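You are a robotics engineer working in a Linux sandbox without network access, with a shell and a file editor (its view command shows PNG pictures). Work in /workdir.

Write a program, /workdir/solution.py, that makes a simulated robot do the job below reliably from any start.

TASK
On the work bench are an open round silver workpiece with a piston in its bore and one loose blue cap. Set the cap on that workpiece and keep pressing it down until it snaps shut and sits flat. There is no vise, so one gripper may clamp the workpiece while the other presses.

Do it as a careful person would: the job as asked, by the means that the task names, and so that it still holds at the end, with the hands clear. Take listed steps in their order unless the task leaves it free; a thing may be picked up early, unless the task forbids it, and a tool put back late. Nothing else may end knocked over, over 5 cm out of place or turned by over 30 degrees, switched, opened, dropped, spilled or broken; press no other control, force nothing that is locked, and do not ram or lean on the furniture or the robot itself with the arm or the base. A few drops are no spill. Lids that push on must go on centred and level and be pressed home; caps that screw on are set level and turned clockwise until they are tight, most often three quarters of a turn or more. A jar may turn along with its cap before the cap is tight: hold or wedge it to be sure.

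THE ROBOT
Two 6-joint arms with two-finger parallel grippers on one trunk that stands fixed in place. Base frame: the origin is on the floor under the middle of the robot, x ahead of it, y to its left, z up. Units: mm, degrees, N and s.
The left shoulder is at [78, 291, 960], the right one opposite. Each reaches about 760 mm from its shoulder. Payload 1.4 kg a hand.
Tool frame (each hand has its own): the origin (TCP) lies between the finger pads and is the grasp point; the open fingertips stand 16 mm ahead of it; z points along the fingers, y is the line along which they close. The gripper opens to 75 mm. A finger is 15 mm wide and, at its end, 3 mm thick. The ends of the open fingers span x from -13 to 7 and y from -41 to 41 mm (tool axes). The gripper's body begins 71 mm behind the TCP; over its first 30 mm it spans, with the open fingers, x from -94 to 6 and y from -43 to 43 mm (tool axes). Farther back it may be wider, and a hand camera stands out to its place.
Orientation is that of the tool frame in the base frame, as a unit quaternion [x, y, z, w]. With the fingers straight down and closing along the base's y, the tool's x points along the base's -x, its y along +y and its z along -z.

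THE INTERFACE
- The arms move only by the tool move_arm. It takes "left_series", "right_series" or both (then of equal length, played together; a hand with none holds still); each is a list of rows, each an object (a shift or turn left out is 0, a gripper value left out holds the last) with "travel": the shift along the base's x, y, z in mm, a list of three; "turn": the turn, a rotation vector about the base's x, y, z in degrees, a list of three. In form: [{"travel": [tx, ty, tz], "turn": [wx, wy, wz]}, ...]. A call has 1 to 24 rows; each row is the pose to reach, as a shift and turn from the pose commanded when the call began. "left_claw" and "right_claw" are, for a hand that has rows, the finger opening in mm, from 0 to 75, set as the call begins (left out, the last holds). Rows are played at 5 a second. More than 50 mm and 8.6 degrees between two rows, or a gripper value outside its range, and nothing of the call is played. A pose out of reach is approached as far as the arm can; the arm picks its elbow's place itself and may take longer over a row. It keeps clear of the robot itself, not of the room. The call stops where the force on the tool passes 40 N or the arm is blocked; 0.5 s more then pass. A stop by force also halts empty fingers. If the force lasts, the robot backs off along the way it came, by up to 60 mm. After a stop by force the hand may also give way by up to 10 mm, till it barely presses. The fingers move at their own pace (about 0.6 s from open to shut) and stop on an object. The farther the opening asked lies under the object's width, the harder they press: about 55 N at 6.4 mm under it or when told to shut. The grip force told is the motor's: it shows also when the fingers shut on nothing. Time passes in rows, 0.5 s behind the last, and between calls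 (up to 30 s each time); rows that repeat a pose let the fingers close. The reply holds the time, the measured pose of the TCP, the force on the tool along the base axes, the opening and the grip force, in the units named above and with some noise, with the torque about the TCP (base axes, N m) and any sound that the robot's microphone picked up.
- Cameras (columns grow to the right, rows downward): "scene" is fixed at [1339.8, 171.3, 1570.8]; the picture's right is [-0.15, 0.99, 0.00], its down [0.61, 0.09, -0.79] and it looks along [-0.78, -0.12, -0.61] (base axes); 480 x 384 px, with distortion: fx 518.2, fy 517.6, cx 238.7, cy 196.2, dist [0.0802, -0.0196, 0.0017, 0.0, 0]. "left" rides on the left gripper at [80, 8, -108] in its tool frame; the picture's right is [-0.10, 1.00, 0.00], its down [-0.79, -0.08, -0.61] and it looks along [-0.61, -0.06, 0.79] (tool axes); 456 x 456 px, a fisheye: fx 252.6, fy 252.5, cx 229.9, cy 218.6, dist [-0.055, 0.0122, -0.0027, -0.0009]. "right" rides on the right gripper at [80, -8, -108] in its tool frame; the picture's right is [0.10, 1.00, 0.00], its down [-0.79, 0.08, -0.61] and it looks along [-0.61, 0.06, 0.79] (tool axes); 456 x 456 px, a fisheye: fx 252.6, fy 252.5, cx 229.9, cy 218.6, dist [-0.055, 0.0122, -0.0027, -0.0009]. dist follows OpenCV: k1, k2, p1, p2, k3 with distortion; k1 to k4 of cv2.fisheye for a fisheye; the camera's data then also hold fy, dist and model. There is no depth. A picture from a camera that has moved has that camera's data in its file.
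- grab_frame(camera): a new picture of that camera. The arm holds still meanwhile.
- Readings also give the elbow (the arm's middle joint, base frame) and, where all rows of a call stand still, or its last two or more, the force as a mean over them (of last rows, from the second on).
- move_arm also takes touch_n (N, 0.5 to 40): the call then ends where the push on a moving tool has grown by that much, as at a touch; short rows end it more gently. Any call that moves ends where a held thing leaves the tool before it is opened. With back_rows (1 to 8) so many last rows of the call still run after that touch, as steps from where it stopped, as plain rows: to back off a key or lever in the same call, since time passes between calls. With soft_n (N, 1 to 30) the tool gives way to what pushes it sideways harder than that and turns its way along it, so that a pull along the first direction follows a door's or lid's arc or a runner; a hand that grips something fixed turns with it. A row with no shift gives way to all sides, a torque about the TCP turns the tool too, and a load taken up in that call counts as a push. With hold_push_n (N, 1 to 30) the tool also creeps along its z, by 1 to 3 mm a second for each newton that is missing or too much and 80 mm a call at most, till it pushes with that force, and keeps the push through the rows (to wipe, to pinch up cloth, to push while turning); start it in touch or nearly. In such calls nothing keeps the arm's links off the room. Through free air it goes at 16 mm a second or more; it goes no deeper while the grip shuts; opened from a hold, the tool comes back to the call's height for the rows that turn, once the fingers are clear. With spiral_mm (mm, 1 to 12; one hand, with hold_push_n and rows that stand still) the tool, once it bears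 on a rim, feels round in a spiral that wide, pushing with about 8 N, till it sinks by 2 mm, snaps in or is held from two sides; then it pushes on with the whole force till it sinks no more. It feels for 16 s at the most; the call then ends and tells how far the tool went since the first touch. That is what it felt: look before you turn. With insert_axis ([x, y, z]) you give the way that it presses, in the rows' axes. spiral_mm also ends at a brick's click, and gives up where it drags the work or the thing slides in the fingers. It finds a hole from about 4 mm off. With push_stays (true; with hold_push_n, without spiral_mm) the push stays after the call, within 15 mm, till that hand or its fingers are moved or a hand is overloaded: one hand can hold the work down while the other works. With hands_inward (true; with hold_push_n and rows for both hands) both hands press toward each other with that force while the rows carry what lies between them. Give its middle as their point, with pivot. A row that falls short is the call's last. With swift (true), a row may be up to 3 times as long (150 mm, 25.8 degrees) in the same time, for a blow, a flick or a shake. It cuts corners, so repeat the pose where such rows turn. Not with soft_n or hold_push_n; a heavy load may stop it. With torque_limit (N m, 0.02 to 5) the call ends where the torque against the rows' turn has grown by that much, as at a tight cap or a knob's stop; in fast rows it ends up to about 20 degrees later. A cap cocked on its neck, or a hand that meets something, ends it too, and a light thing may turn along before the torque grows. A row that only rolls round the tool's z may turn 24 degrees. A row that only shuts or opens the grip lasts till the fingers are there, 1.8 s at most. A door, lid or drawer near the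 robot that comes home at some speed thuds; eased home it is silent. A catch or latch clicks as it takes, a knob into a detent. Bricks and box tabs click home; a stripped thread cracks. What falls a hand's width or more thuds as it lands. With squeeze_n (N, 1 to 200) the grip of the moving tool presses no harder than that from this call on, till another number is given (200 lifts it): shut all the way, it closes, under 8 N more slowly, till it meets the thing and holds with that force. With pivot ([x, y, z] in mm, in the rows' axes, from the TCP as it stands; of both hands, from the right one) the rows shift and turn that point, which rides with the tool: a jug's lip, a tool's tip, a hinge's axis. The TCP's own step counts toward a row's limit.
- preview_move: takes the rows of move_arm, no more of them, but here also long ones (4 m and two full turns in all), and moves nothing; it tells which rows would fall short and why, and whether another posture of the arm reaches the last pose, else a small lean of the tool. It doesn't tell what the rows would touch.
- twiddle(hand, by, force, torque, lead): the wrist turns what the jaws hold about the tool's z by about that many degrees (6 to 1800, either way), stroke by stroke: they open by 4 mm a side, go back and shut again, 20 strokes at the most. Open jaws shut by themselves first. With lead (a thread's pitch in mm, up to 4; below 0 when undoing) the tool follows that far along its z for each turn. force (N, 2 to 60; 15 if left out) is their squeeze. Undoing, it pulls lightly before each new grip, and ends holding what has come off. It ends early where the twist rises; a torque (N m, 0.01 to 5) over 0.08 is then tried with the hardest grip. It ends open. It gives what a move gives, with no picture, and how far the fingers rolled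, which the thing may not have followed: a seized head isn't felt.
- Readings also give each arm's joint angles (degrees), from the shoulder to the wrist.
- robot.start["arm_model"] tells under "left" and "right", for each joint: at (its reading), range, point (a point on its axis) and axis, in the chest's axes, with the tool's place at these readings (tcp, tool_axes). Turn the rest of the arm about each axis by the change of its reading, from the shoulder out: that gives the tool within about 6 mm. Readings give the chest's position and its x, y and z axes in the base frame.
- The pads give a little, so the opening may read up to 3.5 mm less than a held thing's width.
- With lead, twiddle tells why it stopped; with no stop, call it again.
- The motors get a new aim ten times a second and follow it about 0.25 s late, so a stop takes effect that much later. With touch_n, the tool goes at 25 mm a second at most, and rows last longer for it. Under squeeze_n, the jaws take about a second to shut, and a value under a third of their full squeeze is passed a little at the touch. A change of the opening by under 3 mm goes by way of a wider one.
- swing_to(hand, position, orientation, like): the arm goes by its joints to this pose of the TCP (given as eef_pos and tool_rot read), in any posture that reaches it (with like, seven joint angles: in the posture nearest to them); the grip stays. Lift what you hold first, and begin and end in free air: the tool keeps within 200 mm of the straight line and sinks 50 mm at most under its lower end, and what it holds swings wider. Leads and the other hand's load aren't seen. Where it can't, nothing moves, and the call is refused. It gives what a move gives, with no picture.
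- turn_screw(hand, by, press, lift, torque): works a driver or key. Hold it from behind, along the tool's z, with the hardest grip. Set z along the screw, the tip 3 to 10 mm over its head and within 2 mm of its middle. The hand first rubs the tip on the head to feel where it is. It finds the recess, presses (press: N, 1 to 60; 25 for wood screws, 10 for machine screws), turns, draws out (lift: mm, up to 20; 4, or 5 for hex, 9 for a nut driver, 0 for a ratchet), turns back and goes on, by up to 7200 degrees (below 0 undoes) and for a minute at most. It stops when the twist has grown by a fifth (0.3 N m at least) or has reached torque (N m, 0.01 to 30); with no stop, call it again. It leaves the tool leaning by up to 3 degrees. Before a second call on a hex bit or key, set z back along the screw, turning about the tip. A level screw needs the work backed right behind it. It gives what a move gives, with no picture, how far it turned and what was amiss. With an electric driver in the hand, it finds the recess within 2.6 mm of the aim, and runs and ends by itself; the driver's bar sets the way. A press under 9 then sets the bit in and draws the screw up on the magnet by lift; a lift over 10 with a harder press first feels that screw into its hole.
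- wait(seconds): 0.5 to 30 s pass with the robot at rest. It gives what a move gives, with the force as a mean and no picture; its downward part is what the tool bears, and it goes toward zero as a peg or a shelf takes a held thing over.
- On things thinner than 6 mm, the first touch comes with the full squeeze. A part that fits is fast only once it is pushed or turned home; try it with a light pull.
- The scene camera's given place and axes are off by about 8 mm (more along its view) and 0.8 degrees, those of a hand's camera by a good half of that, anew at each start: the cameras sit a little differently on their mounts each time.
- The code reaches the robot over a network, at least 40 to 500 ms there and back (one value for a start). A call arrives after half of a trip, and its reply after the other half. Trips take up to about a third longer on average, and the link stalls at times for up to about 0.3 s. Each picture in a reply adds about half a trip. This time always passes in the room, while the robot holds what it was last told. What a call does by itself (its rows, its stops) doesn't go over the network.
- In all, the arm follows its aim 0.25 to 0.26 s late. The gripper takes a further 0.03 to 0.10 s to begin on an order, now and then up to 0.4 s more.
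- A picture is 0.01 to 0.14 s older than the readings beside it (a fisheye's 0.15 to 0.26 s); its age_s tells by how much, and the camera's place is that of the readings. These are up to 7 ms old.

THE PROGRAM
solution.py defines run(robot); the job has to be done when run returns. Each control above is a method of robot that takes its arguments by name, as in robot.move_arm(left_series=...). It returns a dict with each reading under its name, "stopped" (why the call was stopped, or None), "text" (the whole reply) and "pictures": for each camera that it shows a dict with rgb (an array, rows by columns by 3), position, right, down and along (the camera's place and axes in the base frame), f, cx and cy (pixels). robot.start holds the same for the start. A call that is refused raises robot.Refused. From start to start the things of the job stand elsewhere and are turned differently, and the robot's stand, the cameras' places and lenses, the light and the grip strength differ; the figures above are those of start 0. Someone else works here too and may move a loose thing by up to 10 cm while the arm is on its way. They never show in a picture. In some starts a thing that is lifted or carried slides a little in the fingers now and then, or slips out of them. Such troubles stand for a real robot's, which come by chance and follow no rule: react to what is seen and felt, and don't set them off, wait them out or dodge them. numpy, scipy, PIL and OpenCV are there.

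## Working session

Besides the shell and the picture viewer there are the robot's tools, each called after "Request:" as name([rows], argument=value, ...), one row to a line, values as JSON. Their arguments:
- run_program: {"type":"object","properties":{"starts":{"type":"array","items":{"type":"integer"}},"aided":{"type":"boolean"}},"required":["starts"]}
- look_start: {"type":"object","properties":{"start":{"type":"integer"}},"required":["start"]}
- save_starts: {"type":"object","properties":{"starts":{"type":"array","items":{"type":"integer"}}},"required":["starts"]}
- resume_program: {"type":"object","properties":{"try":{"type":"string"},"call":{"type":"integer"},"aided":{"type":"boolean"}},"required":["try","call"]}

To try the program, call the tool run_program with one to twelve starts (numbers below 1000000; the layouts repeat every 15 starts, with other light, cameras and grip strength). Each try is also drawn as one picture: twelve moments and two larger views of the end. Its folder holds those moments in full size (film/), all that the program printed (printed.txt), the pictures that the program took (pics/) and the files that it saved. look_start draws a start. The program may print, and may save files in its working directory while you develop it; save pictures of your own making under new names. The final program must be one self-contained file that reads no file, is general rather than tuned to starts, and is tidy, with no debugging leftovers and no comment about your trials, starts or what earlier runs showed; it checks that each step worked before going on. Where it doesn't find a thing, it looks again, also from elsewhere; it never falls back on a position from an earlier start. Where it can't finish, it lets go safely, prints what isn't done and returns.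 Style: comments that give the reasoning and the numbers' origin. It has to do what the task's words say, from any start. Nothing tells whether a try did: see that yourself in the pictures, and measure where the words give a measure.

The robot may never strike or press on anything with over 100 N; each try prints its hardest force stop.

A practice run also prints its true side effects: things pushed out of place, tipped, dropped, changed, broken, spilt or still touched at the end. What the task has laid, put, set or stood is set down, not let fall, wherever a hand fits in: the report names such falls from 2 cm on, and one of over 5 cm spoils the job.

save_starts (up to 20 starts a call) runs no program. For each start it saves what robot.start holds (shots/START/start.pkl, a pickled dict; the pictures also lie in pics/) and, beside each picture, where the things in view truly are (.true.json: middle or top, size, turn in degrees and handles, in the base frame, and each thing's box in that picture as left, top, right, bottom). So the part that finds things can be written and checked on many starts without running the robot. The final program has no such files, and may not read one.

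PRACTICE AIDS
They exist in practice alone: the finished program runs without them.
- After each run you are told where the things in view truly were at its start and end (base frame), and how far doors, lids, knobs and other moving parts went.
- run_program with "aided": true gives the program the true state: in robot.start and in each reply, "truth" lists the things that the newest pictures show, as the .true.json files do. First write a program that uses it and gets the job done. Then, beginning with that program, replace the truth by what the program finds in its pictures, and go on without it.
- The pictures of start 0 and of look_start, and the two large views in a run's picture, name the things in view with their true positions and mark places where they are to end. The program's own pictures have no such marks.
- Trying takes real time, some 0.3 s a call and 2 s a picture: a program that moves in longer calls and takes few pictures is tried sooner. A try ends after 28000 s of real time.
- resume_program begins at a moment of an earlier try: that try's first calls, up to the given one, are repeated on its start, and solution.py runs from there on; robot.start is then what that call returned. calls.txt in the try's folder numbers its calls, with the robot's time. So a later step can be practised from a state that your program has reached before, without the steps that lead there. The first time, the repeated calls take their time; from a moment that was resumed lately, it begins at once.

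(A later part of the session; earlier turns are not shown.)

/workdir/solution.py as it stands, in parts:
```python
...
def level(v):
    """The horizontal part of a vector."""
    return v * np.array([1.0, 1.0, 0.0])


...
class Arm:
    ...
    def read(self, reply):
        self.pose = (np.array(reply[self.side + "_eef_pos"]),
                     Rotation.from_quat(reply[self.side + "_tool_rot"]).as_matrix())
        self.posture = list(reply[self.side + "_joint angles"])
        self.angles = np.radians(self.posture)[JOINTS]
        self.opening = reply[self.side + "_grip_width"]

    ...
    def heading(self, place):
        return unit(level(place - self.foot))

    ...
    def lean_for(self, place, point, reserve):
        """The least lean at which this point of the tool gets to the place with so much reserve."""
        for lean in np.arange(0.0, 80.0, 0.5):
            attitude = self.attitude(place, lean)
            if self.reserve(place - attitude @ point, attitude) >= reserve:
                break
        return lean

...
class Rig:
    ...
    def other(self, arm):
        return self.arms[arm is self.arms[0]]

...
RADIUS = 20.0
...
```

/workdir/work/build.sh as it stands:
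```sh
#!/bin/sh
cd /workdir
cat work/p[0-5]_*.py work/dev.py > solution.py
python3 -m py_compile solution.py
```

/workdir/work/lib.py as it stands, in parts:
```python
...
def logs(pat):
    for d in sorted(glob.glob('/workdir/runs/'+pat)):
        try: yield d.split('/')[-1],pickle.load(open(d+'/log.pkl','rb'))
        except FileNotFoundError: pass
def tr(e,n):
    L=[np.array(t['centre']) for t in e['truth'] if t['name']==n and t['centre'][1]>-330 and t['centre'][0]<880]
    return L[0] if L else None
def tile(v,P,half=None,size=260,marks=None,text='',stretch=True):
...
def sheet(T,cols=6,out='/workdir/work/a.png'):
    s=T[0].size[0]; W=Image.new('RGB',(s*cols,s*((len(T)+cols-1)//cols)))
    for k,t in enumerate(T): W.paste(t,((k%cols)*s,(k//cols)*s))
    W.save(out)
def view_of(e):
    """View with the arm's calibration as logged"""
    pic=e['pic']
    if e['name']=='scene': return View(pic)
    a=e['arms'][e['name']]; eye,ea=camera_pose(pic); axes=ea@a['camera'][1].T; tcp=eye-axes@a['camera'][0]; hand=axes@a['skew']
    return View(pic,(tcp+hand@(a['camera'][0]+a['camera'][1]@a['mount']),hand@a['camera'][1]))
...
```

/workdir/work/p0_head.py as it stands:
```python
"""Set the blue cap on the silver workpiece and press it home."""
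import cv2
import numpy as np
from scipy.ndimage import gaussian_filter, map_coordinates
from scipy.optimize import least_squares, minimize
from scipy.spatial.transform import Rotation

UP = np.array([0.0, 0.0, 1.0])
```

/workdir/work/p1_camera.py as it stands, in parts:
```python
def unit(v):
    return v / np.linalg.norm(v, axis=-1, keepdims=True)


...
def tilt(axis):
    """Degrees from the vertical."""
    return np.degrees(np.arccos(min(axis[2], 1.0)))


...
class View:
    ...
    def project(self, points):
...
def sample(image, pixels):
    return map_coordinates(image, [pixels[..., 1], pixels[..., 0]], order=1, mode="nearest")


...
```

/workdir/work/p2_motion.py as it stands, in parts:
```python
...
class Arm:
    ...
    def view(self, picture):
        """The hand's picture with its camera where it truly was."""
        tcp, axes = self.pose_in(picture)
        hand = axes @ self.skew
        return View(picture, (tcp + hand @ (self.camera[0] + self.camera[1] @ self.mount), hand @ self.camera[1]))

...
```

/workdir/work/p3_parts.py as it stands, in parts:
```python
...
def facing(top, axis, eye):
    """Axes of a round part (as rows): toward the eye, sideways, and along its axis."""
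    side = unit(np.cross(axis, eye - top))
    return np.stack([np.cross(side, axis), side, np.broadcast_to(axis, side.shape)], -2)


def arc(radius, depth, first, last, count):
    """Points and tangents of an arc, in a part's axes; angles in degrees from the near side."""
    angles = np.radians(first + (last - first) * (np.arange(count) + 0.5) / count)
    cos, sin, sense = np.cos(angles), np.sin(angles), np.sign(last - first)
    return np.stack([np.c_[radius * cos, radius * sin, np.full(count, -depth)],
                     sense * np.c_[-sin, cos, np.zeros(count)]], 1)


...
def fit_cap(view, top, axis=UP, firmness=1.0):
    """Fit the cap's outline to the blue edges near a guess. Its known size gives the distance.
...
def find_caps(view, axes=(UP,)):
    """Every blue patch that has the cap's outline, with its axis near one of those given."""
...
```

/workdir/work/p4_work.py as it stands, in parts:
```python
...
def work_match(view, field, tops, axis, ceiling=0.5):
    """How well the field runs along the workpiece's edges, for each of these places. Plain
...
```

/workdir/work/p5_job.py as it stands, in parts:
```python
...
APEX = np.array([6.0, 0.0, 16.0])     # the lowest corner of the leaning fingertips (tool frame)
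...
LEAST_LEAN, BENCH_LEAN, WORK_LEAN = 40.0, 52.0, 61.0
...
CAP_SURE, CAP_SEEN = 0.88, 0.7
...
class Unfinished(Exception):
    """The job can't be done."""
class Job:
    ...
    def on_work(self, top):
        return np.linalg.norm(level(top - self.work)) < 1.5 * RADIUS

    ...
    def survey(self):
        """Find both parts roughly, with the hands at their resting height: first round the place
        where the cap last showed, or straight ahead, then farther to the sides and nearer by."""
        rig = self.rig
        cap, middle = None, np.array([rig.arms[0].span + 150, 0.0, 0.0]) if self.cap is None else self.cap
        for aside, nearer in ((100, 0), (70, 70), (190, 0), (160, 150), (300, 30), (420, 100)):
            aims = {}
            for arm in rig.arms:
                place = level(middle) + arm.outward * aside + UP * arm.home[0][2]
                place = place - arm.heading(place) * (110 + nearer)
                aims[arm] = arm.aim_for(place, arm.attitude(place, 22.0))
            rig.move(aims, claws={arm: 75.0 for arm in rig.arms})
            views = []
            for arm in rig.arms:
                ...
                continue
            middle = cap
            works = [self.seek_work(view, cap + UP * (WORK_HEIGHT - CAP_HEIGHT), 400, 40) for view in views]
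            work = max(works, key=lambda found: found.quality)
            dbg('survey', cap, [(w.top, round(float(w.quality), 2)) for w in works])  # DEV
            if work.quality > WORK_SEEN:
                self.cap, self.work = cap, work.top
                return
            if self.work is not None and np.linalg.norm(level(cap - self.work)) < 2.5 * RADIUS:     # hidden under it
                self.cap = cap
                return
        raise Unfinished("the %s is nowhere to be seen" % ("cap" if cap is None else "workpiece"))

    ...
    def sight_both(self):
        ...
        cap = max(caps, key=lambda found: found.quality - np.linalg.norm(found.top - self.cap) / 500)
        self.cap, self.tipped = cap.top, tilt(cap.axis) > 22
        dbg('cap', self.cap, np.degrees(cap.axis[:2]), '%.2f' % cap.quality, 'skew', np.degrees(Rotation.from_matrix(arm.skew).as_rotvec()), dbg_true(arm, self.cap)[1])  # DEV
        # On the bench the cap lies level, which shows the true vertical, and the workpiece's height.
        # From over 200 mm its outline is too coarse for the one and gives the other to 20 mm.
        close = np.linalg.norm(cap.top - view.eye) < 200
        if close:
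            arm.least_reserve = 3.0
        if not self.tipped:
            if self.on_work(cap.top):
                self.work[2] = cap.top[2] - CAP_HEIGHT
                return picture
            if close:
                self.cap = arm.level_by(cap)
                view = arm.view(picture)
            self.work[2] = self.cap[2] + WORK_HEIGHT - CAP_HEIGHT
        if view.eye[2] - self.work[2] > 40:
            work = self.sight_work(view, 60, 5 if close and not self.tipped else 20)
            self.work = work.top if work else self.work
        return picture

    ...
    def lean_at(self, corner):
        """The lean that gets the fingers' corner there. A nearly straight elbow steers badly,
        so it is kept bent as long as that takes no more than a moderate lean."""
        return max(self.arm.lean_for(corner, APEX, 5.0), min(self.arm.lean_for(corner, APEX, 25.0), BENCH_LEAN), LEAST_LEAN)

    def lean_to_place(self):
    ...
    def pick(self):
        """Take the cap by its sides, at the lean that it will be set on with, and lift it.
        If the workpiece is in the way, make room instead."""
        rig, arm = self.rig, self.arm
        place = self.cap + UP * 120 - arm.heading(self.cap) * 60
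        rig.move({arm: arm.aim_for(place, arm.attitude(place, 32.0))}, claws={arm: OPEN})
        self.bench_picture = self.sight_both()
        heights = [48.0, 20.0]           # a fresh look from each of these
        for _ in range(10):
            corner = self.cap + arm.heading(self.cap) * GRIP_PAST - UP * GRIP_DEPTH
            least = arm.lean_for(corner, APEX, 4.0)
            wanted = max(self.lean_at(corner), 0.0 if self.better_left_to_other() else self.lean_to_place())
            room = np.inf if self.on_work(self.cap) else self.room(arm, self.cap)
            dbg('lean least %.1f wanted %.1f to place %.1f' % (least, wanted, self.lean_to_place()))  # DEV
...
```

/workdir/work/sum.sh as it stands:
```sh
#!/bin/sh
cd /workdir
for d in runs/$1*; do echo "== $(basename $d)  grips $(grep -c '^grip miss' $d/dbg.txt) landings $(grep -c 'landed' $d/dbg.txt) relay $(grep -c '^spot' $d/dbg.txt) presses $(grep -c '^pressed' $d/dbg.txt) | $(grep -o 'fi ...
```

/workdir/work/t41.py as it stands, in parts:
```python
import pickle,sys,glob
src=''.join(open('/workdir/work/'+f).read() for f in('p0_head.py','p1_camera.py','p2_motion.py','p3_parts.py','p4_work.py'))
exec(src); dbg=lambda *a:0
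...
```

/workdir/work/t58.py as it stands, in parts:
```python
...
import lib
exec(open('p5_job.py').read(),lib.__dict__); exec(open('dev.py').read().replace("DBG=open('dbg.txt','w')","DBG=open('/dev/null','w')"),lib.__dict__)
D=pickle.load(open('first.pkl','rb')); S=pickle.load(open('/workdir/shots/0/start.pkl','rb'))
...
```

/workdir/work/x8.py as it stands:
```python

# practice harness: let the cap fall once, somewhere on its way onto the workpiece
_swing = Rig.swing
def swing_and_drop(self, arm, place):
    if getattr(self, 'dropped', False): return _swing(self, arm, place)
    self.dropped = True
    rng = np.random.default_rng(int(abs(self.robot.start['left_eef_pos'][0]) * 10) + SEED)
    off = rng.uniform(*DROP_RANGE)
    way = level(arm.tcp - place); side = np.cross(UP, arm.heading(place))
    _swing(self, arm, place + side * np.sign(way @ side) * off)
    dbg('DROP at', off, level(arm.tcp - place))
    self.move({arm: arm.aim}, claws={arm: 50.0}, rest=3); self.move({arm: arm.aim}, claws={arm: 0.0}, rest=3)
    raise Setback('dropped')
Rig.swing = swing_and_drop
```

```bash
cd /workdir; sed -n '/-- the job/,$p' solution.py | sed -n '301,$p'; sed -n '/^def edge_field/,/^def gap_under/p' solution.py
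```

```text
        return False

    def squeeze(self, newtons):
        self.rig.move({self.arm: self.arm.aim}, claws={self.arm: 0.0}, rest=4, squeeze_n=newtons)

    def lift_clear(self):
        """Bring the held cap straight up to the height at which it is carried."""
        arm = self.arm
        self.rig.go(arm, arm.tcp + UP * (CLEARANCE - self.off_work()[2]), arm.hand, (7.0, 4.0), row_mm=8.0)

    def look_from_beside(self, beyond):
        """Stop beside the workpiece, where it shows whole, and measure it. Gives the view, or None if
        it has been moved. On its way the arm may sag by more than the clearance; in a swing it doesn't."""
        rig, arm = self.rig, self.arm
        aside = self.off_work()[1]
        pose = self.over_work(CLEARANCE, beyond, np.copysign(62.0, aside if abs(aside) > 20 else arm.outward[1]))
        if abs(aside) < 45:
            rig.swing(arm, pose[0])
        rig.go(arm, *pose, (4.0, 3.0))
        view = self.sight_held()
        work = self.sight_work(view, 40, 12)
        if work is None:
            raise Lost("the workpiece is out of sight")
        before, self.work = self.work, work.top
        return view if np.linalg.norm(work.top - before) < 30 else None

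    def align(self, beyond):
        """Bring the held cap just over its landing place, by pictures that show both parts.
        False if the other hand had better go on, or if the cap must be taken anew."""
        def noise(view):     # a picture gives the place to 0.4 mm across its line of sight and 3 mm along it
            ray = unit(self.work - view.eye)
            return 0.4 ** 2 * np.eye(3) + 3.0 ** 2 * np.outer(ray, ray)

        rig, arm = self.rig, self.arm
        spread = None                    # the covariance of the workpiece's place
        for look in range(14):
            if self.better_left_to_other() or self.badly_held():
                return False
            if spread is None:
                view = self.look_from_beside(beyond)
                spread = noise(view) if view else None
                continue
            before = arm.tcp
            if abs(self.off_work()[1]) > 25:
                rig.swing(arm, self.work)
                rig.go(arm, *self.over_work(CLEARANCE - 4, beyond), (3.0, 4.0), row_mm=5.0)
            else:
                rig.go(arm, *self.over_work(6.5, beyond), (0.7, 2.5), row_mm=3.0)
            view = self.sight_held()
            work = track_work(view, self.work)
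            if work.quality < WORK_STILL_THERE:
                spread = None
                self.lift_clear()
                continue
            # Earlier pictures still count, less by the joints' play and 3 % of the way that the hand has gone.
            spread = spread + (0.7 + 0.03 * np.linalg.norm(arm.tcp - before)) ** 2 * np.eye(3)
            gain = spread @ np.linalg.inv(spread + noise(view))
            self.work, spread = self.work + gain @ (work.top - self.work), spread - gain @ spread
            # The joints' play may keep the last millimetre from closing; the bore forgives it.
            if (np.abs(self.off_work() - [beyond, 0.0, 5.5]) < [2.2, 0.7 + 0.1 * look, 4.5]).all():
                return True
        raise Setback("the cap does not come to rest over the workpiece")

    def land(self):
        """Set the cap on the rim. If the reach has made it hang askew, let it swivel until it lies flat."""
        rig, arm = self.rig, self.arm
        askew = tilt(self.held_cap().axis) > 3.0
        if askew:
            self.squeeze(LOOSE)
        # The tool trails a sinking aim by up to 9 mm.
        rig.move({arm: (arm.tcp - UP * (self.off_work()[2] + 9.0), arm.aim[1])}, row_mm=3.0, free=False)
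        # Friction leaves 2 of these 3 N. Under much more, the cap would drag the workpiece along.
        rig.bear(arm, 3.0)
        if askew:
            self.squeeze(FIRM)
            self.sight_held()

    def draw(self, first, last):
        """Draw the cap across the bore, until the spigot drops in."""
        rig, arm = self.rig, self.arm
        ahead, way = arm.heading(self.work), np.sign(last - first)
        for _ in range(18):
            beyond, aside, height = self.off_work()
            if height < -10:
                raise Lost("there is no workpiece under the cap")
            if rig.snapped or way * (beyond - last) > -0.5:
                break
            # Friction eats the push as the arm stretches, so an outward step also goes down a little.
            step = 1.5 * way * ahead - 0.4 * aside * np.cross(UP, ahead) - 0.8 * (way > 0) * UP
            rig.nudge(arm, step)
            if height < 1.0 and height - self.off_work()[2] > 1.4:        # it drops by 2 mm
                break

    def press(self):
        """Press, harder each time, until the snap was heard and the picture shows no gap."""
        rig, arm = self.rig, self.arm
        for push in PUSHES:
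            rig.stroke(arm, push)
            view = self.sight_held()
            cap = self.held_cap()
            gap = gap_under(view, cap)[0]
            if rig.snapped and gap < 0.7:
                return
            # Loose in the bore the cap lies level, 1 mm up. Else it is on the rim: don't force it.
            if not rig.snapped and (tilt(cap.axis) > 4.5 or abs(gap - 1.2) > 1.2):
                break
            self.squeeze(200.0)          # the full grip, so that the fingers don't slide
        if not rig.snapped:
            raise Setback("the cap has missed the bore")

    def let_go(self):
        """Take any push off, open the fingers and rise clear."""
        rig, arm = self.rig, self.arm
        rig.bear(arm, 0.5)
        rig.move({arm: arm.aim}, claws={arm: OPEN}, rest=4)
        if self.held is not None:
            self.cap, self.held = self.held_cap().top, None
        self.rise()

    def rise(self):
        self.rig.move({self.arm: self.arm.aim_for(self.arm.tcp + UP * 60, self.arm.hand)}, row_mm=10.0)

    def bare_spot(self, taker):
        """A place for the cap that this hand reaches, 50 mm from the bench's edge and anything on it,
        and with a finger's room beside the workpiece: near where it lay, or nearest to the other hand."""
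        arm = self.arm
        source = level(self.cap) + UP * (self.work[2] - WORK_HEIGHT)
        steps = np.arange(-160.0, 161.0, 8.0)
        spots = source + np.array([[x, y, 0.0] for x in steps for y in steps])
        bare = bench_share(arm.view(self.bench_picture), source, spots, (15, 32, 50)) > 0.97
        spots = [spot for spot in spots[bare & (np.linalg.norm(level(spots - self.work), axis=1) > 80)]
                 if min(self.room(arm, spot), self.room(taker, spot)) > ROOM + 13
                 and arm.reserve(spot, arm.attitude(spot, BENCH_LEAN - 3)) > 5]
        pull = 0.0 if taker is arm else 5.0
        return min(spots or [source], key=lambda spot: np.linalg.norm(spot - source) + pull * taker.distance(spot))

    def put_down(self, taker):
        """Set the cap on the bench, for that hand to take it up again."""
        rig, arm = self.rig, self.arm
        spot = self.bare_spot(taker)
        self.lift_clear()
        rig.swing(arm, spot)
        top = spot + UP * CAP_HEIGHT
        least = arm.lean_for(top, self.held[0], 4.0)
        rig.go(arm, *self.holding_pose(top + UP * 32.0, least, BENCH_LEAN), (6.0, 9.0))
        rig.lower(arm, self.holding_pose(top - UP * 8.0, least, BENCH_LEAN)[0])
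        self.let_go()

    def park(self, arm):
        if np.linalg.norm(arm.tcp - arm.home[0]) > 40:
            self.rig.move({arm: arm.home}, claws={arm: 75.0})

    # ---- the whole

    def recover(self, setback):
        """Get the hand clear after a setback, with the cap if it still has it; seek what is lost."""
        if self.held is not None:
            self.rig.bear(self.arm, 0.0)
            self.sight_held()
            self.lift_clear()
        else:
            self.let_go()
        self.rig.anchor(self.arm)
        if isinstance(setback, Lost):
            if self.held is not None:
                self.put_down(self.arm)
            self.survey()

    def set_on(self):
        """One go at the job, from wherever the cap is."""
        if self.held is None:
            self.arm = self.choose_hand()
            self.park(self.rig.other(self.arm))
            self.pick()
            if self.held is None:
                return
        first, last = SWEEPS[self.landings % 2]
        if self.align(first):
            self.landings += 1
            self.land()
            self.draw(first, last)
            self.press()
        elif self.better_left_to_other():
            self.put_down(self.rig.other(self.arm))
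            self.handovers += 1
        else:
            self.put_down(self.arm)

    def persist(self):
        """Go at it until the cap has snapped shut, mending what goes wrong on the way."""
        self.survey()
        setback = None
        for _ in range(ATTEMPTS):
            try:
                if setback:
                    self.recover(setback)
                setback = None
                self.set_on()
            except Setback as trouble:
                setback = trouble
            if self.rig.snapped:
                return
        raise Unfinished(setback or "the cap could not be brought to the workpiece")

    def sits_flat(self):
        """Look at the cap once it is let go: it must lie level and right on the rim."""
        view = self.arm.view(self.rig.picture(self.arm))
        cap = max(find_caps(view) + [fit_cap(view, self.cap, UP, 0.5)],
                  key=lambda found: found.quality - np.linalg.norm(found.top - self.cap) / 100)
        return cap.quality > CAP_SEEN and tilt(cap.axis) < 5.0 and gap_under(view, cap)[0] < 1.0

    def withdraw(self):
        """Leave the cap on the bench if it is still held loose. Let go, rise, and take the hands back."""
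        steps = [self.let_go] + [lambda arm=arm: self.park(arm) for arm in self.rig.arms]
        if self.held is not None and not self.rig.snapped:
            steps.insert(0, lambda: self.put_down(self.arm))
        for step in steps:
            try:
                step()
            except Setback as trouble:
                print("While withdrawing: %s." % trouble)


def run(robot):
    job = Job(robot)
    try:
        job.persist()
        job.let_go()
        if job.sits_flat():
            print("Done: the cap has snapped shut and sits flat.")
        else:
            print("The cap was heard to snap shut, but the picture does not confirm that it sits flat.")
    except (Unfinished, Setback) as reason:
        print("Not done: %s." % reason)
    finally:
        job.withdraw()
def edge_field(view):
    """Silver on aluminium gives faint edges, now light, now dark. So only their direction is
    kept, as a complex number of twice its angle, scaled by the contrast round about. Coloured
    things are left out."""
    shade = np.log(view.grey + 20)
    slope = cv2.Sobel(shade, cv2.CV_32F, 1, 0) + 1j * cv2.Sobel(shade, cv2.CV_32F, 0, 1)
    power, lit = np.abs(slope) ** 2, view.grey > 60
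    field = slope ** 2 / (gaussian_filter(power, 1.5) + 3 * np.percentile(power[lit], 40))
    hue = np.diff(np.log(view.rgb + 20), axis=2)
    coloured = np.linalg.norm(hue - np.median(hue[lit], 0), axis=2) > 0.35
    field[cv2.dilate(coloured.astype(np.uint8), np.ones((5, 5))) > 0] = 0
    return field


def work_match(view, field, tops, axis, ceiling=0.5):
    """How well the field runs along the workpiece's edges, for each of these places. Plain
    stripes count for nothing, and no stretch counts for more than `ceiling`."""
    edges = WORK_EDGES @ facing(tops, axis, view.eye)[..., None, :, :]
    pixels, normals = view.outline(tops[..., None, :] + edges[..., 0, :], edges[..., 1, :])
    seen = sample(field, pixels)
    agreement = ((seen - seen.mean(-1, keepdims=True)) * (normals[..., 0] - 1j * normals[..., 1]) ** 2).real
    return np.tanh(agreement.reshape(*tops.shape[:-1], -1, 6).mean(-1) / ceiling).mean(-1)


def sight_axes(view, place):
    """Axes (as rows) along the line of sight to a place, sideways, and upward in the picture."""
    ray = unit(place - view.eye)
    side = unit(np.cross(UP, ray))
    return np.array([ray, side, np.cross(ray, side)])


def hidden_share(view, hidden, tops):
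    """How much of the edges of a workpiece at each of these places lies in the mask `hidden`."""
    edges = tops[..., None, :] + WORK_EDGES[:, 0] @ facing(tops, UP, view.eye)
    return sample(hidden, view.project(edges)).mean(-1)


def fit_work(view, field, guess, price):
    """Refine a guess of the workpiece's place; the function `price` tells what speaks against a place."""
    # Steps that move the outline by about a pixel: along the view, across it, and tipping.
    distance = np.linalg.norm(guess - view.eye)
    pixel = distance / view.focal[0]
    steps = pixel * sight_axes(view, guess) * [[distance / RADIUS], [1.0], [1.0]]
    tips = pixel / RADIUS * facing(guess, UP, view.eye)[:2]

    def cost(p, field):
        top, axis = guess + p[:3] @ steps, turn(p[3:] @ tips) @ UP
        return 0.05 * (p[3:] ** 2).sum() + price(top) - work_match(view, field, top, axis)

    p = np.zeros(5)
    for blur in (1.5, 0.7):
        fit = minimize(cost, p, args=(gaussian_filter(field, blur),), method="Nelder-Mead",
                       options={"initial_simplex": p + blur * np.eye(6, 5), "xatol": 0.03, "fatol": 1e-4})
        p = fit.x
    return Sighting(guess + p[:3] @ steps, UP, -fit.fun)


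def track_work(view, guess):
    """Measure the workpiece under the held cap, within some mm of a guess. With the rim hidden, the
    groove may pass for it. So what is hidden counts as a fair match, lest the fit slip out from
    under the cap, and straying from the guess has its price."""
    field, axes = edge_field(view), sight_axes(view, guess)
    hidden = gaussian_filter((field == 0).astype(float), 1.0)

    def price(tops):
        stray = (tops - guess) @ axes.T / [6.0, 8.0, 4.0]
        return 0.03 * (stray ** 2).sum(-1) - 0.4 * hidden_share(view, hidden, tops)

    grid = np.meshgrid(np.arange(-6, 7, 3), np.arange(-9, 10), np.arange(-6, 7))
    tops = guess + np.stack(grid, -1).reshape(-1, 3) @ axes
    scores = work_match(view, gaussian_filter(field, 1.2), tops, UP) - price(tops)
    return fit_work(view, field, tops[scores.argmax()], price)


def bench_share(view, known, spots, radii):
    """For each spot, how much of these rings round it has the shade that the bench has round
    `known`. The floor is about half as bright; the median passes over the bench's slots."""
    def rings(middles, radii):
        return view.project(middles[..., None, :] + np.concatenate([arc(r, 0.0, 0, 360, 16)[:, 0] for r in radii]))

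    shade = np.log(cv2.medianBlur(view.rgb.astype(np.uint8), 9) + 20.0)
    usual = np.median([sample(shade[..., i], rings(known, (40, 50))) for i in range(3)], axis=1)
    alike = np.pad((np.abs(shade - usual).max(2) < 0.3)[1:-1, 1:-1], 1)       # nothing outside the picture
    return sample(alike.astype(float), rings(spots, radii)).mean(-1)


def find_work(view, around, within, heights, allowed=None):
    """The best match at most `within` mm from a place, within `heights` mm of its height, and
    among the places that the function `allowed` lets pass."""
    field = edge_field(view)
    soft = gaussian_filter(field, 1.2)
    # Try every second pixel, at distances 7 % apart; beyond 450 mm too little of it shows.
    rays = view.rays(np.argwhere(view.grey[::2, ::2] > 30)[:, ::-1] * 2)
    distances = np.linalg.norm(around - view.eye) * 1.07 ** np.arange(-15, 16)
    tops = (view.eye + rays[:, None] * distances[(distances > 80) & (distances < 450), None]).reshape(-1, 3)
    tops = tops[(np.linalg.norm((tops - around)[:, :2], axis=1) < within)
                & (np.abs(tops[:, 2] - around[2]) < heights + 0.035 * abs(view.eye[2] - around[2]))]
    if allowed and len(tops):
        tops = tops[allowed(tops)]
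    if not len(tops):
        return Sighting(around, UP, 0.0)
    scores = np.concatenate([work_match(view, soft, part, UP) for part in np.array_split(tops, len(tops) // 2000 + 1)])
    found = []
    for _ in range(3):
        best = tops[scores.argmax()]
        # Its bore looks much like the whole of it farther off, so it is held to the height expected.
        found.append(fit_work(view, field, best, lambda top: 0.05 * ((top[2] - around[2]) / heights) ** 4))
        scores[np.linalg.norm(unit(tops - view.eye) - unit(best - view.eye), axis=1) * view.focal[0] < 6] = -1
    return max(found, key=lambda work: work.quality)


def gap_under(view, cap):
```

```bash
cd /workdir/work; python3 - <<'E'
def edit(f,pairs):
    s=open(f).read()
    for a,b in pairs:
        assert s.count(a)==1,(f,s.count(a),a)
        s=s.replace(a,b)
    open(f,'w').write(s)
edit('p0_head.py',[('"""Set the blue cap on the silver workpiece and press it home."""','''"""Set the blue cap on the silver workpiece and press it home.

The hands' cameras find both parts by their known outlines. One hand takes the cap by its sides; if it
can't reach the workpiece, it leaves the cap on the bench for the other. The cap is brought over the
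workpiece by pictures that show both, set on the rim, drawn across until its spigot drops into the bore,
and pressed straight down until it is heard to snap. The workpiece stays put under such a push, so it
needs no clamp. Lengths are in mm, in the base frame unless said otherwise.
"""''')])
edit('p4_work.py',[('def work_match(view, field, tops, axis, ceiling=0.5):','def work_match(view, field, tops, axis):'),
('''stripes count for nothing, and no stretch counts for more than `ceiling`."""''','''stripes count for nothing, and one strong stretch can't make up for the others."""'''),
('.mean(-1) / ceiling).mean(-1)','.mean(-1) / 0.5).mean(-1)')])
edit('p5_job.py',[('''        return max(self.arm.lean_for(corner, APEX, 5.0), min(self.arm.lean_for(corner, APEX, 25.0), BENCH_LEAN), LEAST_LEAN)
''','''        needed, easy = (self.arm.lean_for(corner, APEX, reserve) for reserve in (5.0, 25.0))
        return max(needed, min(easy, BENCH_LEAN), LEAST_LEAN)
'''),
('''        cap, middle = None, np.array([rig.arms[0].span + 150, 0.0, 0.0]) if self.cap is None else self.cap
''','''        cap = None
        middle = np.array([rig.arms[0].span + 150, 0.0, 0.0]) if self.cap is None else self.cap
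'''),
('''            if self.work is not None and np.linalg.norm(level(cap - self.work)) < 2.5 * RADIUS:     # hidden under it
                self.cap = cap
''','''            if self.work is not None and np.linalg.norm(level(cap - self.work)) < 2.5 * RADIUS:
                self.cap = cap           # the cap hides the workpiece
'''),
('''        place = self.cap + UP * 120 - arm.heading(self.cap) * 60
''','''        place = self.cap + UP * 120 - arm.heading(self.cap) * 60      # from here the bench all round shows
'''),
])
E
sh build.sh; (echo "SEED=3; DROP_RANGE=(28,50)"; cat x8.py) >> ../solution.py
```

```text
(no output)
```

Request:
run_program(starts=[2,3,4,5,7,8,9,12,17,21], aided=true)

```text
start 2: the program ran to its end; ended at 226 s after 133 calls; force stops 0; side effects: none; picture: runs/055_start2/film.png
truly, at the start (base frame, mm): capped workpiece middle [564.0, 0.0, 797.0], turned -90.0 degrees; cap middle [610.0, -130.0, 791.0], turned -90.0 degrees; fitted piston middle [564.0, 0.0, 800.0], turned -170.0 degrees
truly, at the end (base frame, mm): capped workpiece middle [542.0, 29.0, 797.0], turned -89.0 degrees; cap middle [542.0, 29.0, 813.0], turned -74.0 degrees; fitted piston middle [542.0, 29.0, 800.0], turned -171.0 degrees
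truly, parts that move: kitchen scale tare button slides from 0 (shut) to 2 (open) mm: -0 at the start, -0 to -0 on the way, -0 at the end
Done: the cap has snapped shut and sits flat.

start 3: the program ran to its end; ended at 1094 s after 575 calls; force stops 0; side effects: capped silver/cap tipped; picture: runs/055_start3/film.png
truly, at the start (base frame, mm): capped workpiece middle [573.0, 50.0, 797.0], turned -90.0 degrees; fitted piston middle [573.0, 50.0, 800.0], turned -170.0 degrees; cap middle [610.0, -80.0, 791.0], turned -90.0 degrees
truly, at the end (base frame, mm): capped workpiece middle [578.0, 4.0, 797.0], turned -95.0 degrees; fitted piston middle [578.0, 5.0, 800.0], turned -174.0 degrees; cap middle [653.0, 83.0, 791.0], turned -73.0 degrees
truly, parts that move: kitchen scale tare button slides from 0 (shut) to 2 (open) mm: -0 at the start, -0 to -0 on the way, -0 at the end; left press button slides from 0 (shut) to 4 (open) mm: -0 at the start, -0 to -0 on the way, -0 at the end
Not done: the cap has missed the bore.

start 4: the program ran to its end; ended at 224 s after 125 calls; force stops 0; side effects: none; picture: runs/055_start4/film.png
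truly, at the start (base frame, mm): capped workpiece middle [556.0, 50.0, 797.0], turned -90.0 degrees; fitted piston middle [556.0, 50.0, 800.0], turned -170.0 degrees; cap middle [610.0, -80.0, 791.0], turned -90.0 degrees
truly, at the end (base frame, mm): capped workpiece middle [572.0, 85.0, 797.0], turned -80.0 degrees; cap middle [572.0, 85.0, 813.0], turned -69.0 degrees; fitted piston middle [571.0, 85.0, 800.0], turned -161.0 degrees
Done: the cap has snapped shut and sits flat.

start 5: the program ran to its end; ended at 345 s after 176 calls; force stops 0; side effects: none; picture: runs/055_start5/film.png
truly, at the start (base frame, mm): capped workpiece middle [672.0, 0.0, 797.0], turned -90.0 degrees; cap middle [660.0, -130.0, 791.0], turned -90.0 degrees; fitted piston middle [672.0, 0.0, 800.0], turned -170.0 degrees
truly, at the end (base frame, mm): capped workpiece middle [660.0, 31.0, 797.0], turned -92.0 degrees; cap middle [660.0, 31.0, 813.0], turned -77.0 degrees
truly, parts that move: kitchen scale tare button slides from 0 (shut) to 2 (open) mm: -0 at the start, -0 to -0 on the way, -0 at the end
Done: the cap has snapped shut and sits flat.

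start 7: the program ran to its end; ended at 266 s after 140 calls; force stops 0; side effects: none; picture: runs/055_start7/film.png
truly, at the start (base frame, mm): capped workpiece middle [621.0, 50.0, 797.0], turned -90.0 degrees; fitted piston middle [621.0, 50.0, 800.0], turned -170.0 degrees; cap middle [660.0, -80.0, 791.0], turned -90.0 degrees
truly, at the end (base frame, mm): capped workpiece middle [634.0, 83.0, 797.0], turned -84.0 degrees; cap middle [634.0, 83.0, 813.0], turned -75.0 degrees
truly, parts that move: kitchen scale tare button slides from 0 (shut) to 2 (open) mm: -0 at the start, -0 to -0 on the way, -0 at the end
Done: the cap has snapped shut and sits flat.

start 8: the program ran to its end; ended at 1046 s after 598 calls; force stops 0; side effects: capped silver/cap tipped; picture: runs/055_start8/film.png
truly, at the start (base frame, mm): capped workpiece middle [603.0, 50.0, 797.0], turned -90.0 degrees; fitted piston middle [603.0, 50.0, 800.0], turned -170.0 degrees; cap middle [660.0, -80.0, 791.0], turned -90.0 degrees
truly, at the end (base frame, mm): capped workpiece middle [594.0, 44.0, 797.0], turned -90.0 degrees; fitted piston middle [594.0, 44.0, 800.0], turned -170.0 degrees; cap middle [643.0, -42.0, 791.0], turned -48.0 degrees
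truly, parts that move: kitchen scale tare button slides from 0 (shut) to 2 (open) mm: -0 at the start, -0 to -0 on the way, -0 at the end
Not done: the cap has missed the bore.

start 9: the program ran to its end; ended at 887 s after 579 calls; force stops 0; side effects: capped silver/cap tipped; picture: runs/055_start9/film.png
truly, at the start (base frame, mm): capped workpiece middle [617.0, 0.0, 797.0], turned -90.0 degrees; fitted piston middle [617.0, 0.0, 800.0], turned -170.0 degrees; cap middle [660.0, -130.0, 791.0], turned -90.0 degrees
truly, at the end (base frame, mm): capped workpiece middle [627.0, 6.0, 797.0], turned -91.0 degrees; cap middle [614.0, -132.0, 791.0], turned 68.0 degrees; fitted piston middle [627.0, 6.0, 800.0], turned -170.0 degrees
truly, parts that move: kitchen scale tare button slides from 0 (shut) to 2 (open) mm: -0 at the start, -0 to -0 on the way, -0 at the end
Not done: the cap has missed the bore.

start 12: the program ran to its end; ended at 192 s after 101 calls; force stops 0; side effects: none; picture: runs/055_start12/film.png
truly, at the start (base frame, mm): capped workpiece middle [600.0, 89.0, 797.0], turned -90.0 degrees; cap middle [610.0, -80.0, 791.0], turned -90.0 degrees; fitted piston middle [600.0, 89.0, 800.0], turned -170.0 degrees
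truly, at the end (base frame, mm): capped workpiece middle [599.0, 91.0, 797.0], turned -90.0 degrees; cap middle [599.0, 91.0, 813.0], turned -67.0 degrees
Done: the cap has snapped shut and sits flat.

start 17: the program ran to its end; ended at 171 s after 88 calls; force stops 0; side effects: none; picture: runs/055_start17/film.png
truly, at the start (base frame, mm): capped workpiece middle [564.0, 0.0, 797.0], turned -90.0 degrees; fitted piston middle [564.0, 0.0, 800.0], turned -170.0 degrees; cap middle [610.0, -130.0, 791.0], turned -90.0 degrees
truly, at the end (base frame, mm): capped workpiece middle [561.0, -1.0, 797.0], turned -90.0 degrees; cap middle [561.0, -1.0, 813.0], turned -121.0 degrees; fitted piston middle [561.0, -1.0, 800.0], turned -169.0 degrees
truly, parts that move: kitchen scale tare button slides from 0 (shut) to 2 (open) mm: -0 at the start, -0 to -0 on the way, -0 at the end
Done: the cap has snapped shut and sits flat.

start 21: the program ran to its end; ended at 215 s after 116 calls; force stops 0; side effects: none; picture: runs/055_start21/film.png
truly, at the start (base frame, mm): capped workpiece middle [566.0, 50.0, 797.0], turned -90.0 degrees; fitted piston middle [566.0, 50.0, 800.0], turned -170.0 degrees; cap middle [610.0, -80.0, 791.0], turned -90.0 degrees
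truly, at the end (base frame, mm): capped workpiece middle [579.0, 85.0, 797.0], turned -80.0 degrees; cap middle [579.0, 85.0, 813.0], turned -74.0 degrees
truly, parts that move: kitchen scale tare button slides from 0 (shut) to 2 (open) mm: -0 at the start, -0 to -0 on the way, -0 at the end
Done: the cap has snapped shut and sits flat.
```

```bash
cd /workdir; sh work/sum.sh 055; grep DROP runs/055*/dbg.txt
```

```text
== 055_start12  grips 2 landings 1 relay 0 presses 1 |  [ 1.3 -0.1] 1.00 gap 0.1 1.75 TRUE [ 0.  0. -3.] tilt 0 W [599.  91.]
!! setback dropped
[pic 7] !! setback the cap is not in the fingers
== 055_start17  grips 2 landings 1 relay 0 presses 1 |  [0.3 1.2] 1.00 gap 0.0 1.75 TRUE [ 0.  0. -3.] tilt 0 W [561.  -1.]
!! setback dropped
[pic 7] !! setback the cap is not in the fingers
== 055_start2  grips 4 landings 1 relay 0 presses 1 |  [0.4 0.8] 1.00 gap 0.0 1.95 TRUE [ 0.  0. -3.] tilt 0 W [542.  29.]
!! setback dropped
[pic 11] !! setback the cap is not in the fingers
shove from [ 4.7  3.4 -7.2] way [-0.5  0.9  0. ]
shove to [-16.1  31.9  -6.7]
== 055_start21  grips 2 landings 1 relay 0 presses 1 |  [1.3 0.3] 1.00 gap 0.0 1.76 TRUE [ 0.  0. -3.] tilt 0 W [579.  85.]
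!! setback dropped
[pic 7] !! setback the cap is not in the fingers
shove from [ 5.4 -2.5 -7.1] way [ 0.5  0.9 -0. ]
shove to [18.8 29.1 -6.8]
== 055_start3  grips 3 landings 11 relay 1 presses 15 | 
!! setback dropped
[pic 9] !! setback the cap is not in the fingers
shove from [ 5.  -3.  -2.9] way [-0.4 -0.9  0. ]
shove to [-16.3 -33.2  -4.7]
!! setback the cap has missed the bore
!! setback the cap has missed the bore
!! setback the cap has missed the bore
!! setback the cap has missed the bore
!! setback the cap has missed the bore
!! setback the cap has missed the bore
!! setback the cap has missed the bore
!! setback the cap has missed the bore
!! setback the cap has missed the bore
!! setback the cap has missed the bore
== 055_start4  grips 3 landings 1 relay 0 presses 1 |  [1.3 1.2] 0.99 gap 0.5 1.63 TRUE [ 0.  0. -3.] tilt 0 W [572.  85.]
!! setback dropped
[pic 9] !! setback the cap is not in the fingers
shove from [ 5.2 -2.4 -7.7] way [ 0.5  0.9 -0. ]
shove to [20.7 32.1 -7.4]
== 055_start5  grips 5 landings 1 relay 0 presses 1 |  [0.3 3.5] 1.00 gap -0.1 3.59 TRUE [ 0.  0. -3.] tilt 0 W [660.  31.]
!! setback dropped
[pic 7] !! setback the cap is not in the fingers
shove from [ 4.2  2.  -5.9] way [-0.4  0.9  0. ]
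shove to [-14.3  32.2  -5.5]
== 055_start7  grips 5 landings 1 relay 0 presses 1 |  [2.  0.3] 0.99 gap 0.4 1.83 TRUE [ 0.  0. -3.] tilt 0 W [634.  83.]
!! setback dropped
[pic 7] !! setback the cap is not in the fingers
shove from [ 5.8 -2.4 -5.4] way [ 0.4  0.9 -0. ]
shove to [17.5 31.9 -5.8]
== 055_start8  grips 5 landings 10 relay 2 presses 18 | 
!! setback dropped
[pic 7] !! setback the cap is not in the fingers
[pic 13] !! setback the cap is not in the fingers
[pic 18] !! setback the cap is not in the fingers
!! stopped in row 13 (right hand): the arm was blocked; the commanded pose is now the measured one ['stopped in row 13 (right hand): the arm was block
!! setback stopped in row 13 (right hand): the arm was blocked; the commanded pose is now the measured one
!! setback the cap has missed the bore
!! stopped in row 15 (right hand): the arm was blocked; the commanded pose is now the measured one ['stopped in row 15 (right hand): the arm was block
!! setback stopped in row 15 (right hand): the arm was blocked; the commanded pose is now the measured one
!! setback the cap has missed the bore
!! setback the cap has missed the bore
!! setback the cap has missed the bore
!! setback the cap has missed the bore
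!! setback the cap has missed the bore
!! setback the cap has missed the bore
== 055_start9  grips 2 landings 12 relay 1 presses 18 | 
!! setback dropped
[pic 7] !! setback the cap is not in the fingers
!! setback the cap has missed the bore
!! setback the cap has missed the bore
!! setback the cap has missed the bore
!! setback the cap has missed the bore
!! setback the cap has missed the bore
!! setback the cap has missed the bore
!! setback the cap has missed the bore
!! setback the cap has missed the bore
!! setback the cap has missed the bore
!! setback the cap has missed the bore
!! setback the cap has missed the bore
runs/055_start12/dbg.txt:DROP at 38.306571899198616 [  0.8 -44.6   0. ]
runs/055_start17/dbg.txt:DROP at 29.96842749675436 [  2.5 -33.8   0. ]
runs/055_start2/dbg.txt:DROP at 46.97908201116975 [  4.  -52.7   0. ]
runs/055_start21/dbg.txt:DROP at 39.903237186080446 [  4.3 -43.1   0. ]
runs/055_start3/dbg.txt:DROP at 48.45835758950929 [  9.2 -51.    0. ]
runs/055_start4/dbg.txt:DROP at 45.050160582912696 [  1.2 -51.1   0. ]
runs/055_start5/dbg.txt:DROP at 43.22695514522421 [  1.9 -46.3   0. ]
runs/055_start7/dbg.txt:DROP at 37.77792788407986 [  1.2 -41.5   0. ]
runs/055_start8/dbg.txt:DROP at 42.797526483518645 [-21.4  40.7   0. ]
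runs/055_start9/dbg.txt:DROP at 33.127094182684885 [ -6.  -41.3   0. ]
```

```bash
cd /workdir/work; cat > t66.py <<'E'
from lib import *
T=[]
for run,idx in (('055_start3',(4,10,11,12,16,17)),('055_start9',(4,8,9,10,11,12)),('055_start8',(4,8,9,10,11,12))):
    for n,L in logs(run):
        for i in idx:
            v=view_of(L[i]); c=find_caps(v)
            if not c: continue
            c=min(c,key=lambda c:np.linalg.norm(c.top-tr(L[i],'cap')))
            tl=[t['tilt'] for t in L[i]['truth'] if t['name']=='cap'][0]
            d=fit_cap(v,c.top-UP*10,-UP,1.0)
            T.append(tile(v,c.top-UP*5,text='%s/%d tilt %d q %.2f / %.2f'%(run[9:],i,tl,c.quality,d.quality),size=220,half=int(30*252/np.linalg.norm(c.top-v.eye)),stretch=False))
sheet(T,6)
E
python3 t66.py
```

```text
(no output)
```

View /workdir/work/a.png

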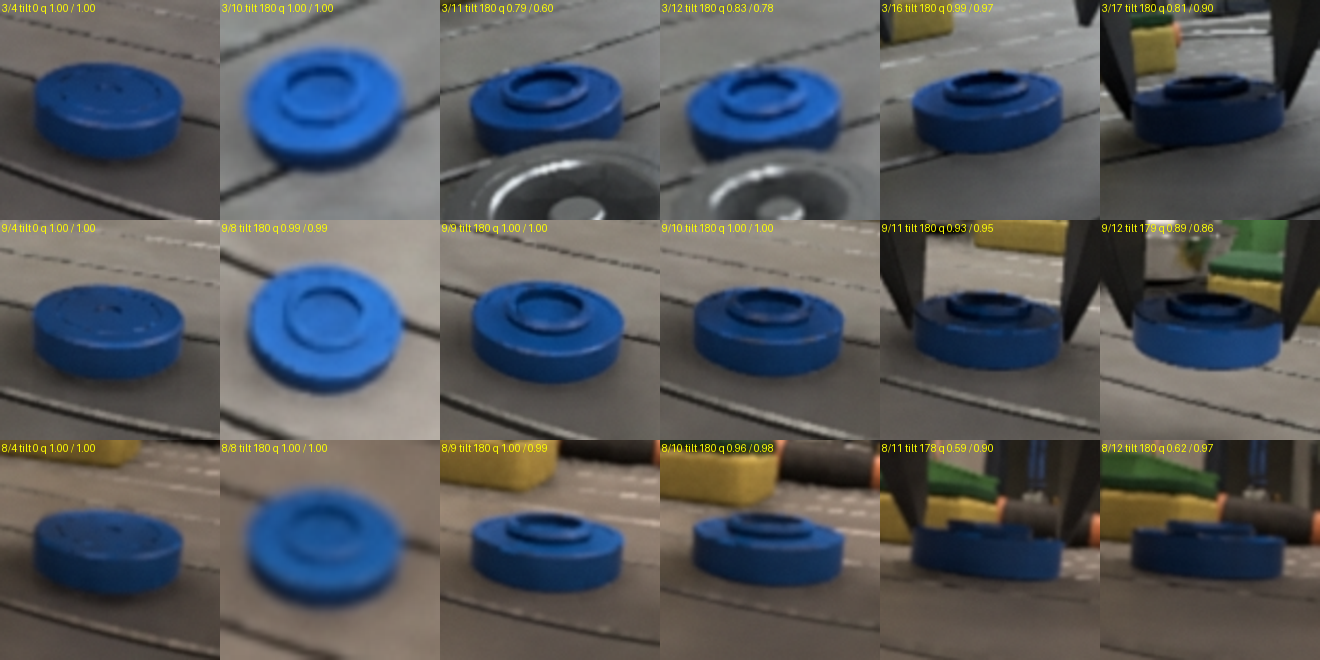

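```bash
cd /workdir/work; python3 - <<'E'
import pickle,numpy as np
np.set_printoptions(precision=2,suppress=True)
S=pickle.load(open('/workdir/shots/0/start.pkl','rb'))
m=S['arm_model']['right']
for k in m: print(k,np.array(m[k]).tolist())
E
cat > t67.py <<'E'
from lib import *
import re
U=[];F=[]
def rough(v,c):
    g=np.log(v.rgb[...,2]+10)
    pts=np.concatenate([arc(r,0.0,0,360,24)[:,0] for r in (4,6,8,10,12)])@facing(c.top,c.axis,v.eye)
    px=v.project(c.top+pts)
    a=sample(gaussian_filter(g,0.7),px); A=np.c_[np.ones(len(px)),px-px.mean(0)]
    r=a-A@np.linalg.lstsq(A,a,rcond=None)[0]
    return np.abs(r).mean()
for n,L in list(logs('05[0-5]*')):
    for i,e in enumerate(L):
        if 'sight_both' not in e['tag'] or tr(e,'cap') is None: continue
        tl=[t['tilt'] for t in e['truth'] if t['name']=='cap'][0]
        if 5<tl<170: continue
        v=view_of(e); c=find_caps(v)
        if not c: continue
        c=min(c,key=lambda c:np.linalg.norm(c.top-tr(e,'cap')))
        d=np.linalg.norm(c.top-v.eye); el=np.degrees(np.arcsin((v.eye-c.top)[2]/d))
        (F if tl>90 else U).append((d,el,rough(v,c),c.quality))
U,F=np.array(U),np.array(F); np.set_printoptions(precision=3); pickle.dump((U,F),open('flip.pkl','wb'))
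for lo,hi in((0,12),(12,20),(20,28),(28,40),(40,90)):
    u=U[(U[:,1]>lo)&(U[:,1]<=hi)]; f=F[(F[:,1]>lo)&(F[:,1]<=hi)]
    print(lo,hi,len(u),np.percentile(u[:,2],[50,95,100]) if len(u) else '',np.sort(f[:,2]))
E
python3 t67.py
```

```text
at [40.5, 9.33, 0.0, 89.68, 80.87, 89.64, 40.38]
range [[-148.0, 173.0], [-88.0, 118.0], [0.0, 0.0], [2.0, 175.0], [-88.0, 88.0], [2.0, 178.0], [-118.0, 118.0]]
point [[60.0, -300.0, -40.9], [75.2, -287.0, 0.0], [75.2, -287.0, 0.0], [107.7, -259.2, 260.5], [298.9, -95.9, 281.4], [329.0, -70.2, 207.5], [298.9, -95.6, 172.1]]
axis [[0.0, 0.0, 1.0], [-0.6495, 0.7604, 0.0], [0.0, 0.0, 0.0], [-0.6495, 0.7604, 0.0], [-0.6495, 0.7604, 0.0], [-0.7604, -0.6495, -0.0023], [-0.0024, 0.0063, -1.0]]
slides [False, False, False, False, False, False, False]
tcp [254.6, -94.9, 41.2]
tool_axes [[-1.0, -0.0022, 0.0024], [-0.0022, 1.0, 0.0063], [-0.0024, 0.0063, -1.0]]
0 12 40 [0.044 0.132 0.182] [0.098 0.124 0.133]
12 20 55 [0.029 0.044 0.054] [0.161 0.167 0.18  0.273]
20 28 89 [0.026 0.042 0.057] [0.153 0.167 0.219 0.228]
28 40 88 [0.015 0.026 0.03 ] [0.076 0.08  0.166]
40 90 66 [0.013 0.017 0.021] [0.041 0.054 0.065 0.074]
```

```bash
cd /workdir/work; cat >> p3_parts.py <<'E'


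def upside_down(view, cap):
    """Whether the spigot's ring shows on the cap's upper face. The plain top strays from an even
    shading by under 6 %, the ring by over 15 %. From under 15 degrees too little of the face shows."""
    rings = np.concatenate([arc(radius, 0.0, 0, 360, 24)[:, 0] for radius in (4, 6, 8, 10, 12)])
    pixels = view.project(cap.top + rings @ facing(cap.top, cap.axis, view.eye))
    shade = sample(gaussian_filter(np.log(view.rgb[..., 2] + 10), 0.7), pixels)
    plane = np.c_[np.ones(len(pixels)), pixels]
    uneven = np.abs(shade - plane @ np.linalg.lstsq(plane, shade, rcond=None)[0]).mean()
    return uneven > 0.11 and tilt(unit(view.eye - cap.top)) < 75
E
python3 - <<'E'
s=open('p5_job.py').read()
a='''        if not self.tipped:
            if self.on_work(cap.top):
'''
assert s.count(a)==1
s=s.replace(a,'''        if not self.tipped:
            if cap.quality > CAP_SURE and upside_down(view, cap):
                raise Unfinished("the cap lies upside down")
            if self.on_work(cap.top):
''')
open('p5_job.py','w').write(s)
E
cat > t68.py <<'E'
from lib import *
import collections
C=collections.Counter()
for n,L in list(logs('0[3-5]*')):
    for i,e in enumerate(L):
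        if 'sight_both' not in e['tag'] or tr(e,'cap') is None: continue
        tl=[t['tilt'] for t in e['truth'] if t['name']=='cap'][0]
        v=view_of(e); c=find_caps(v)
        if not c: continue
        c=min(c,key=lambda c:np.linalg.norm(c.top-tr(e,'cap')))
        if np.linalg.norm(c.top-tr(e,'cap'))>60 or tilt(c.axis)>22: continue
        r=bool(c.quality>0.88 and upside_down(v,c)); C[(tl>90,r)]+=1
        if r: print(n,i,tl)
print(C)
E
python3 t68.py; sh build.sh
```

```text
044_start48 9 180
044_start48 14 180
044_start48 15 180
044_start55 18 180
044_start55 51 180
046_start2 34 180
046_start2 35 180
046_start3 9 180
046_start3 10 180
046_start3 11 180
046_start3 12 180
047_start13 12 180
047_start13 13 180
047_start13 19 180
047_start13 20 180
047_start9 9 180
047_start9 10 180
055_start3 15 180
055_start3 16 180
055_start8 9 180
055_start8 15 180
055_start8 20 180
055_start9 9 180
055_start9 10 180
Counter({(False, False): 712, (True, False): 35, (True, True): 24})
```

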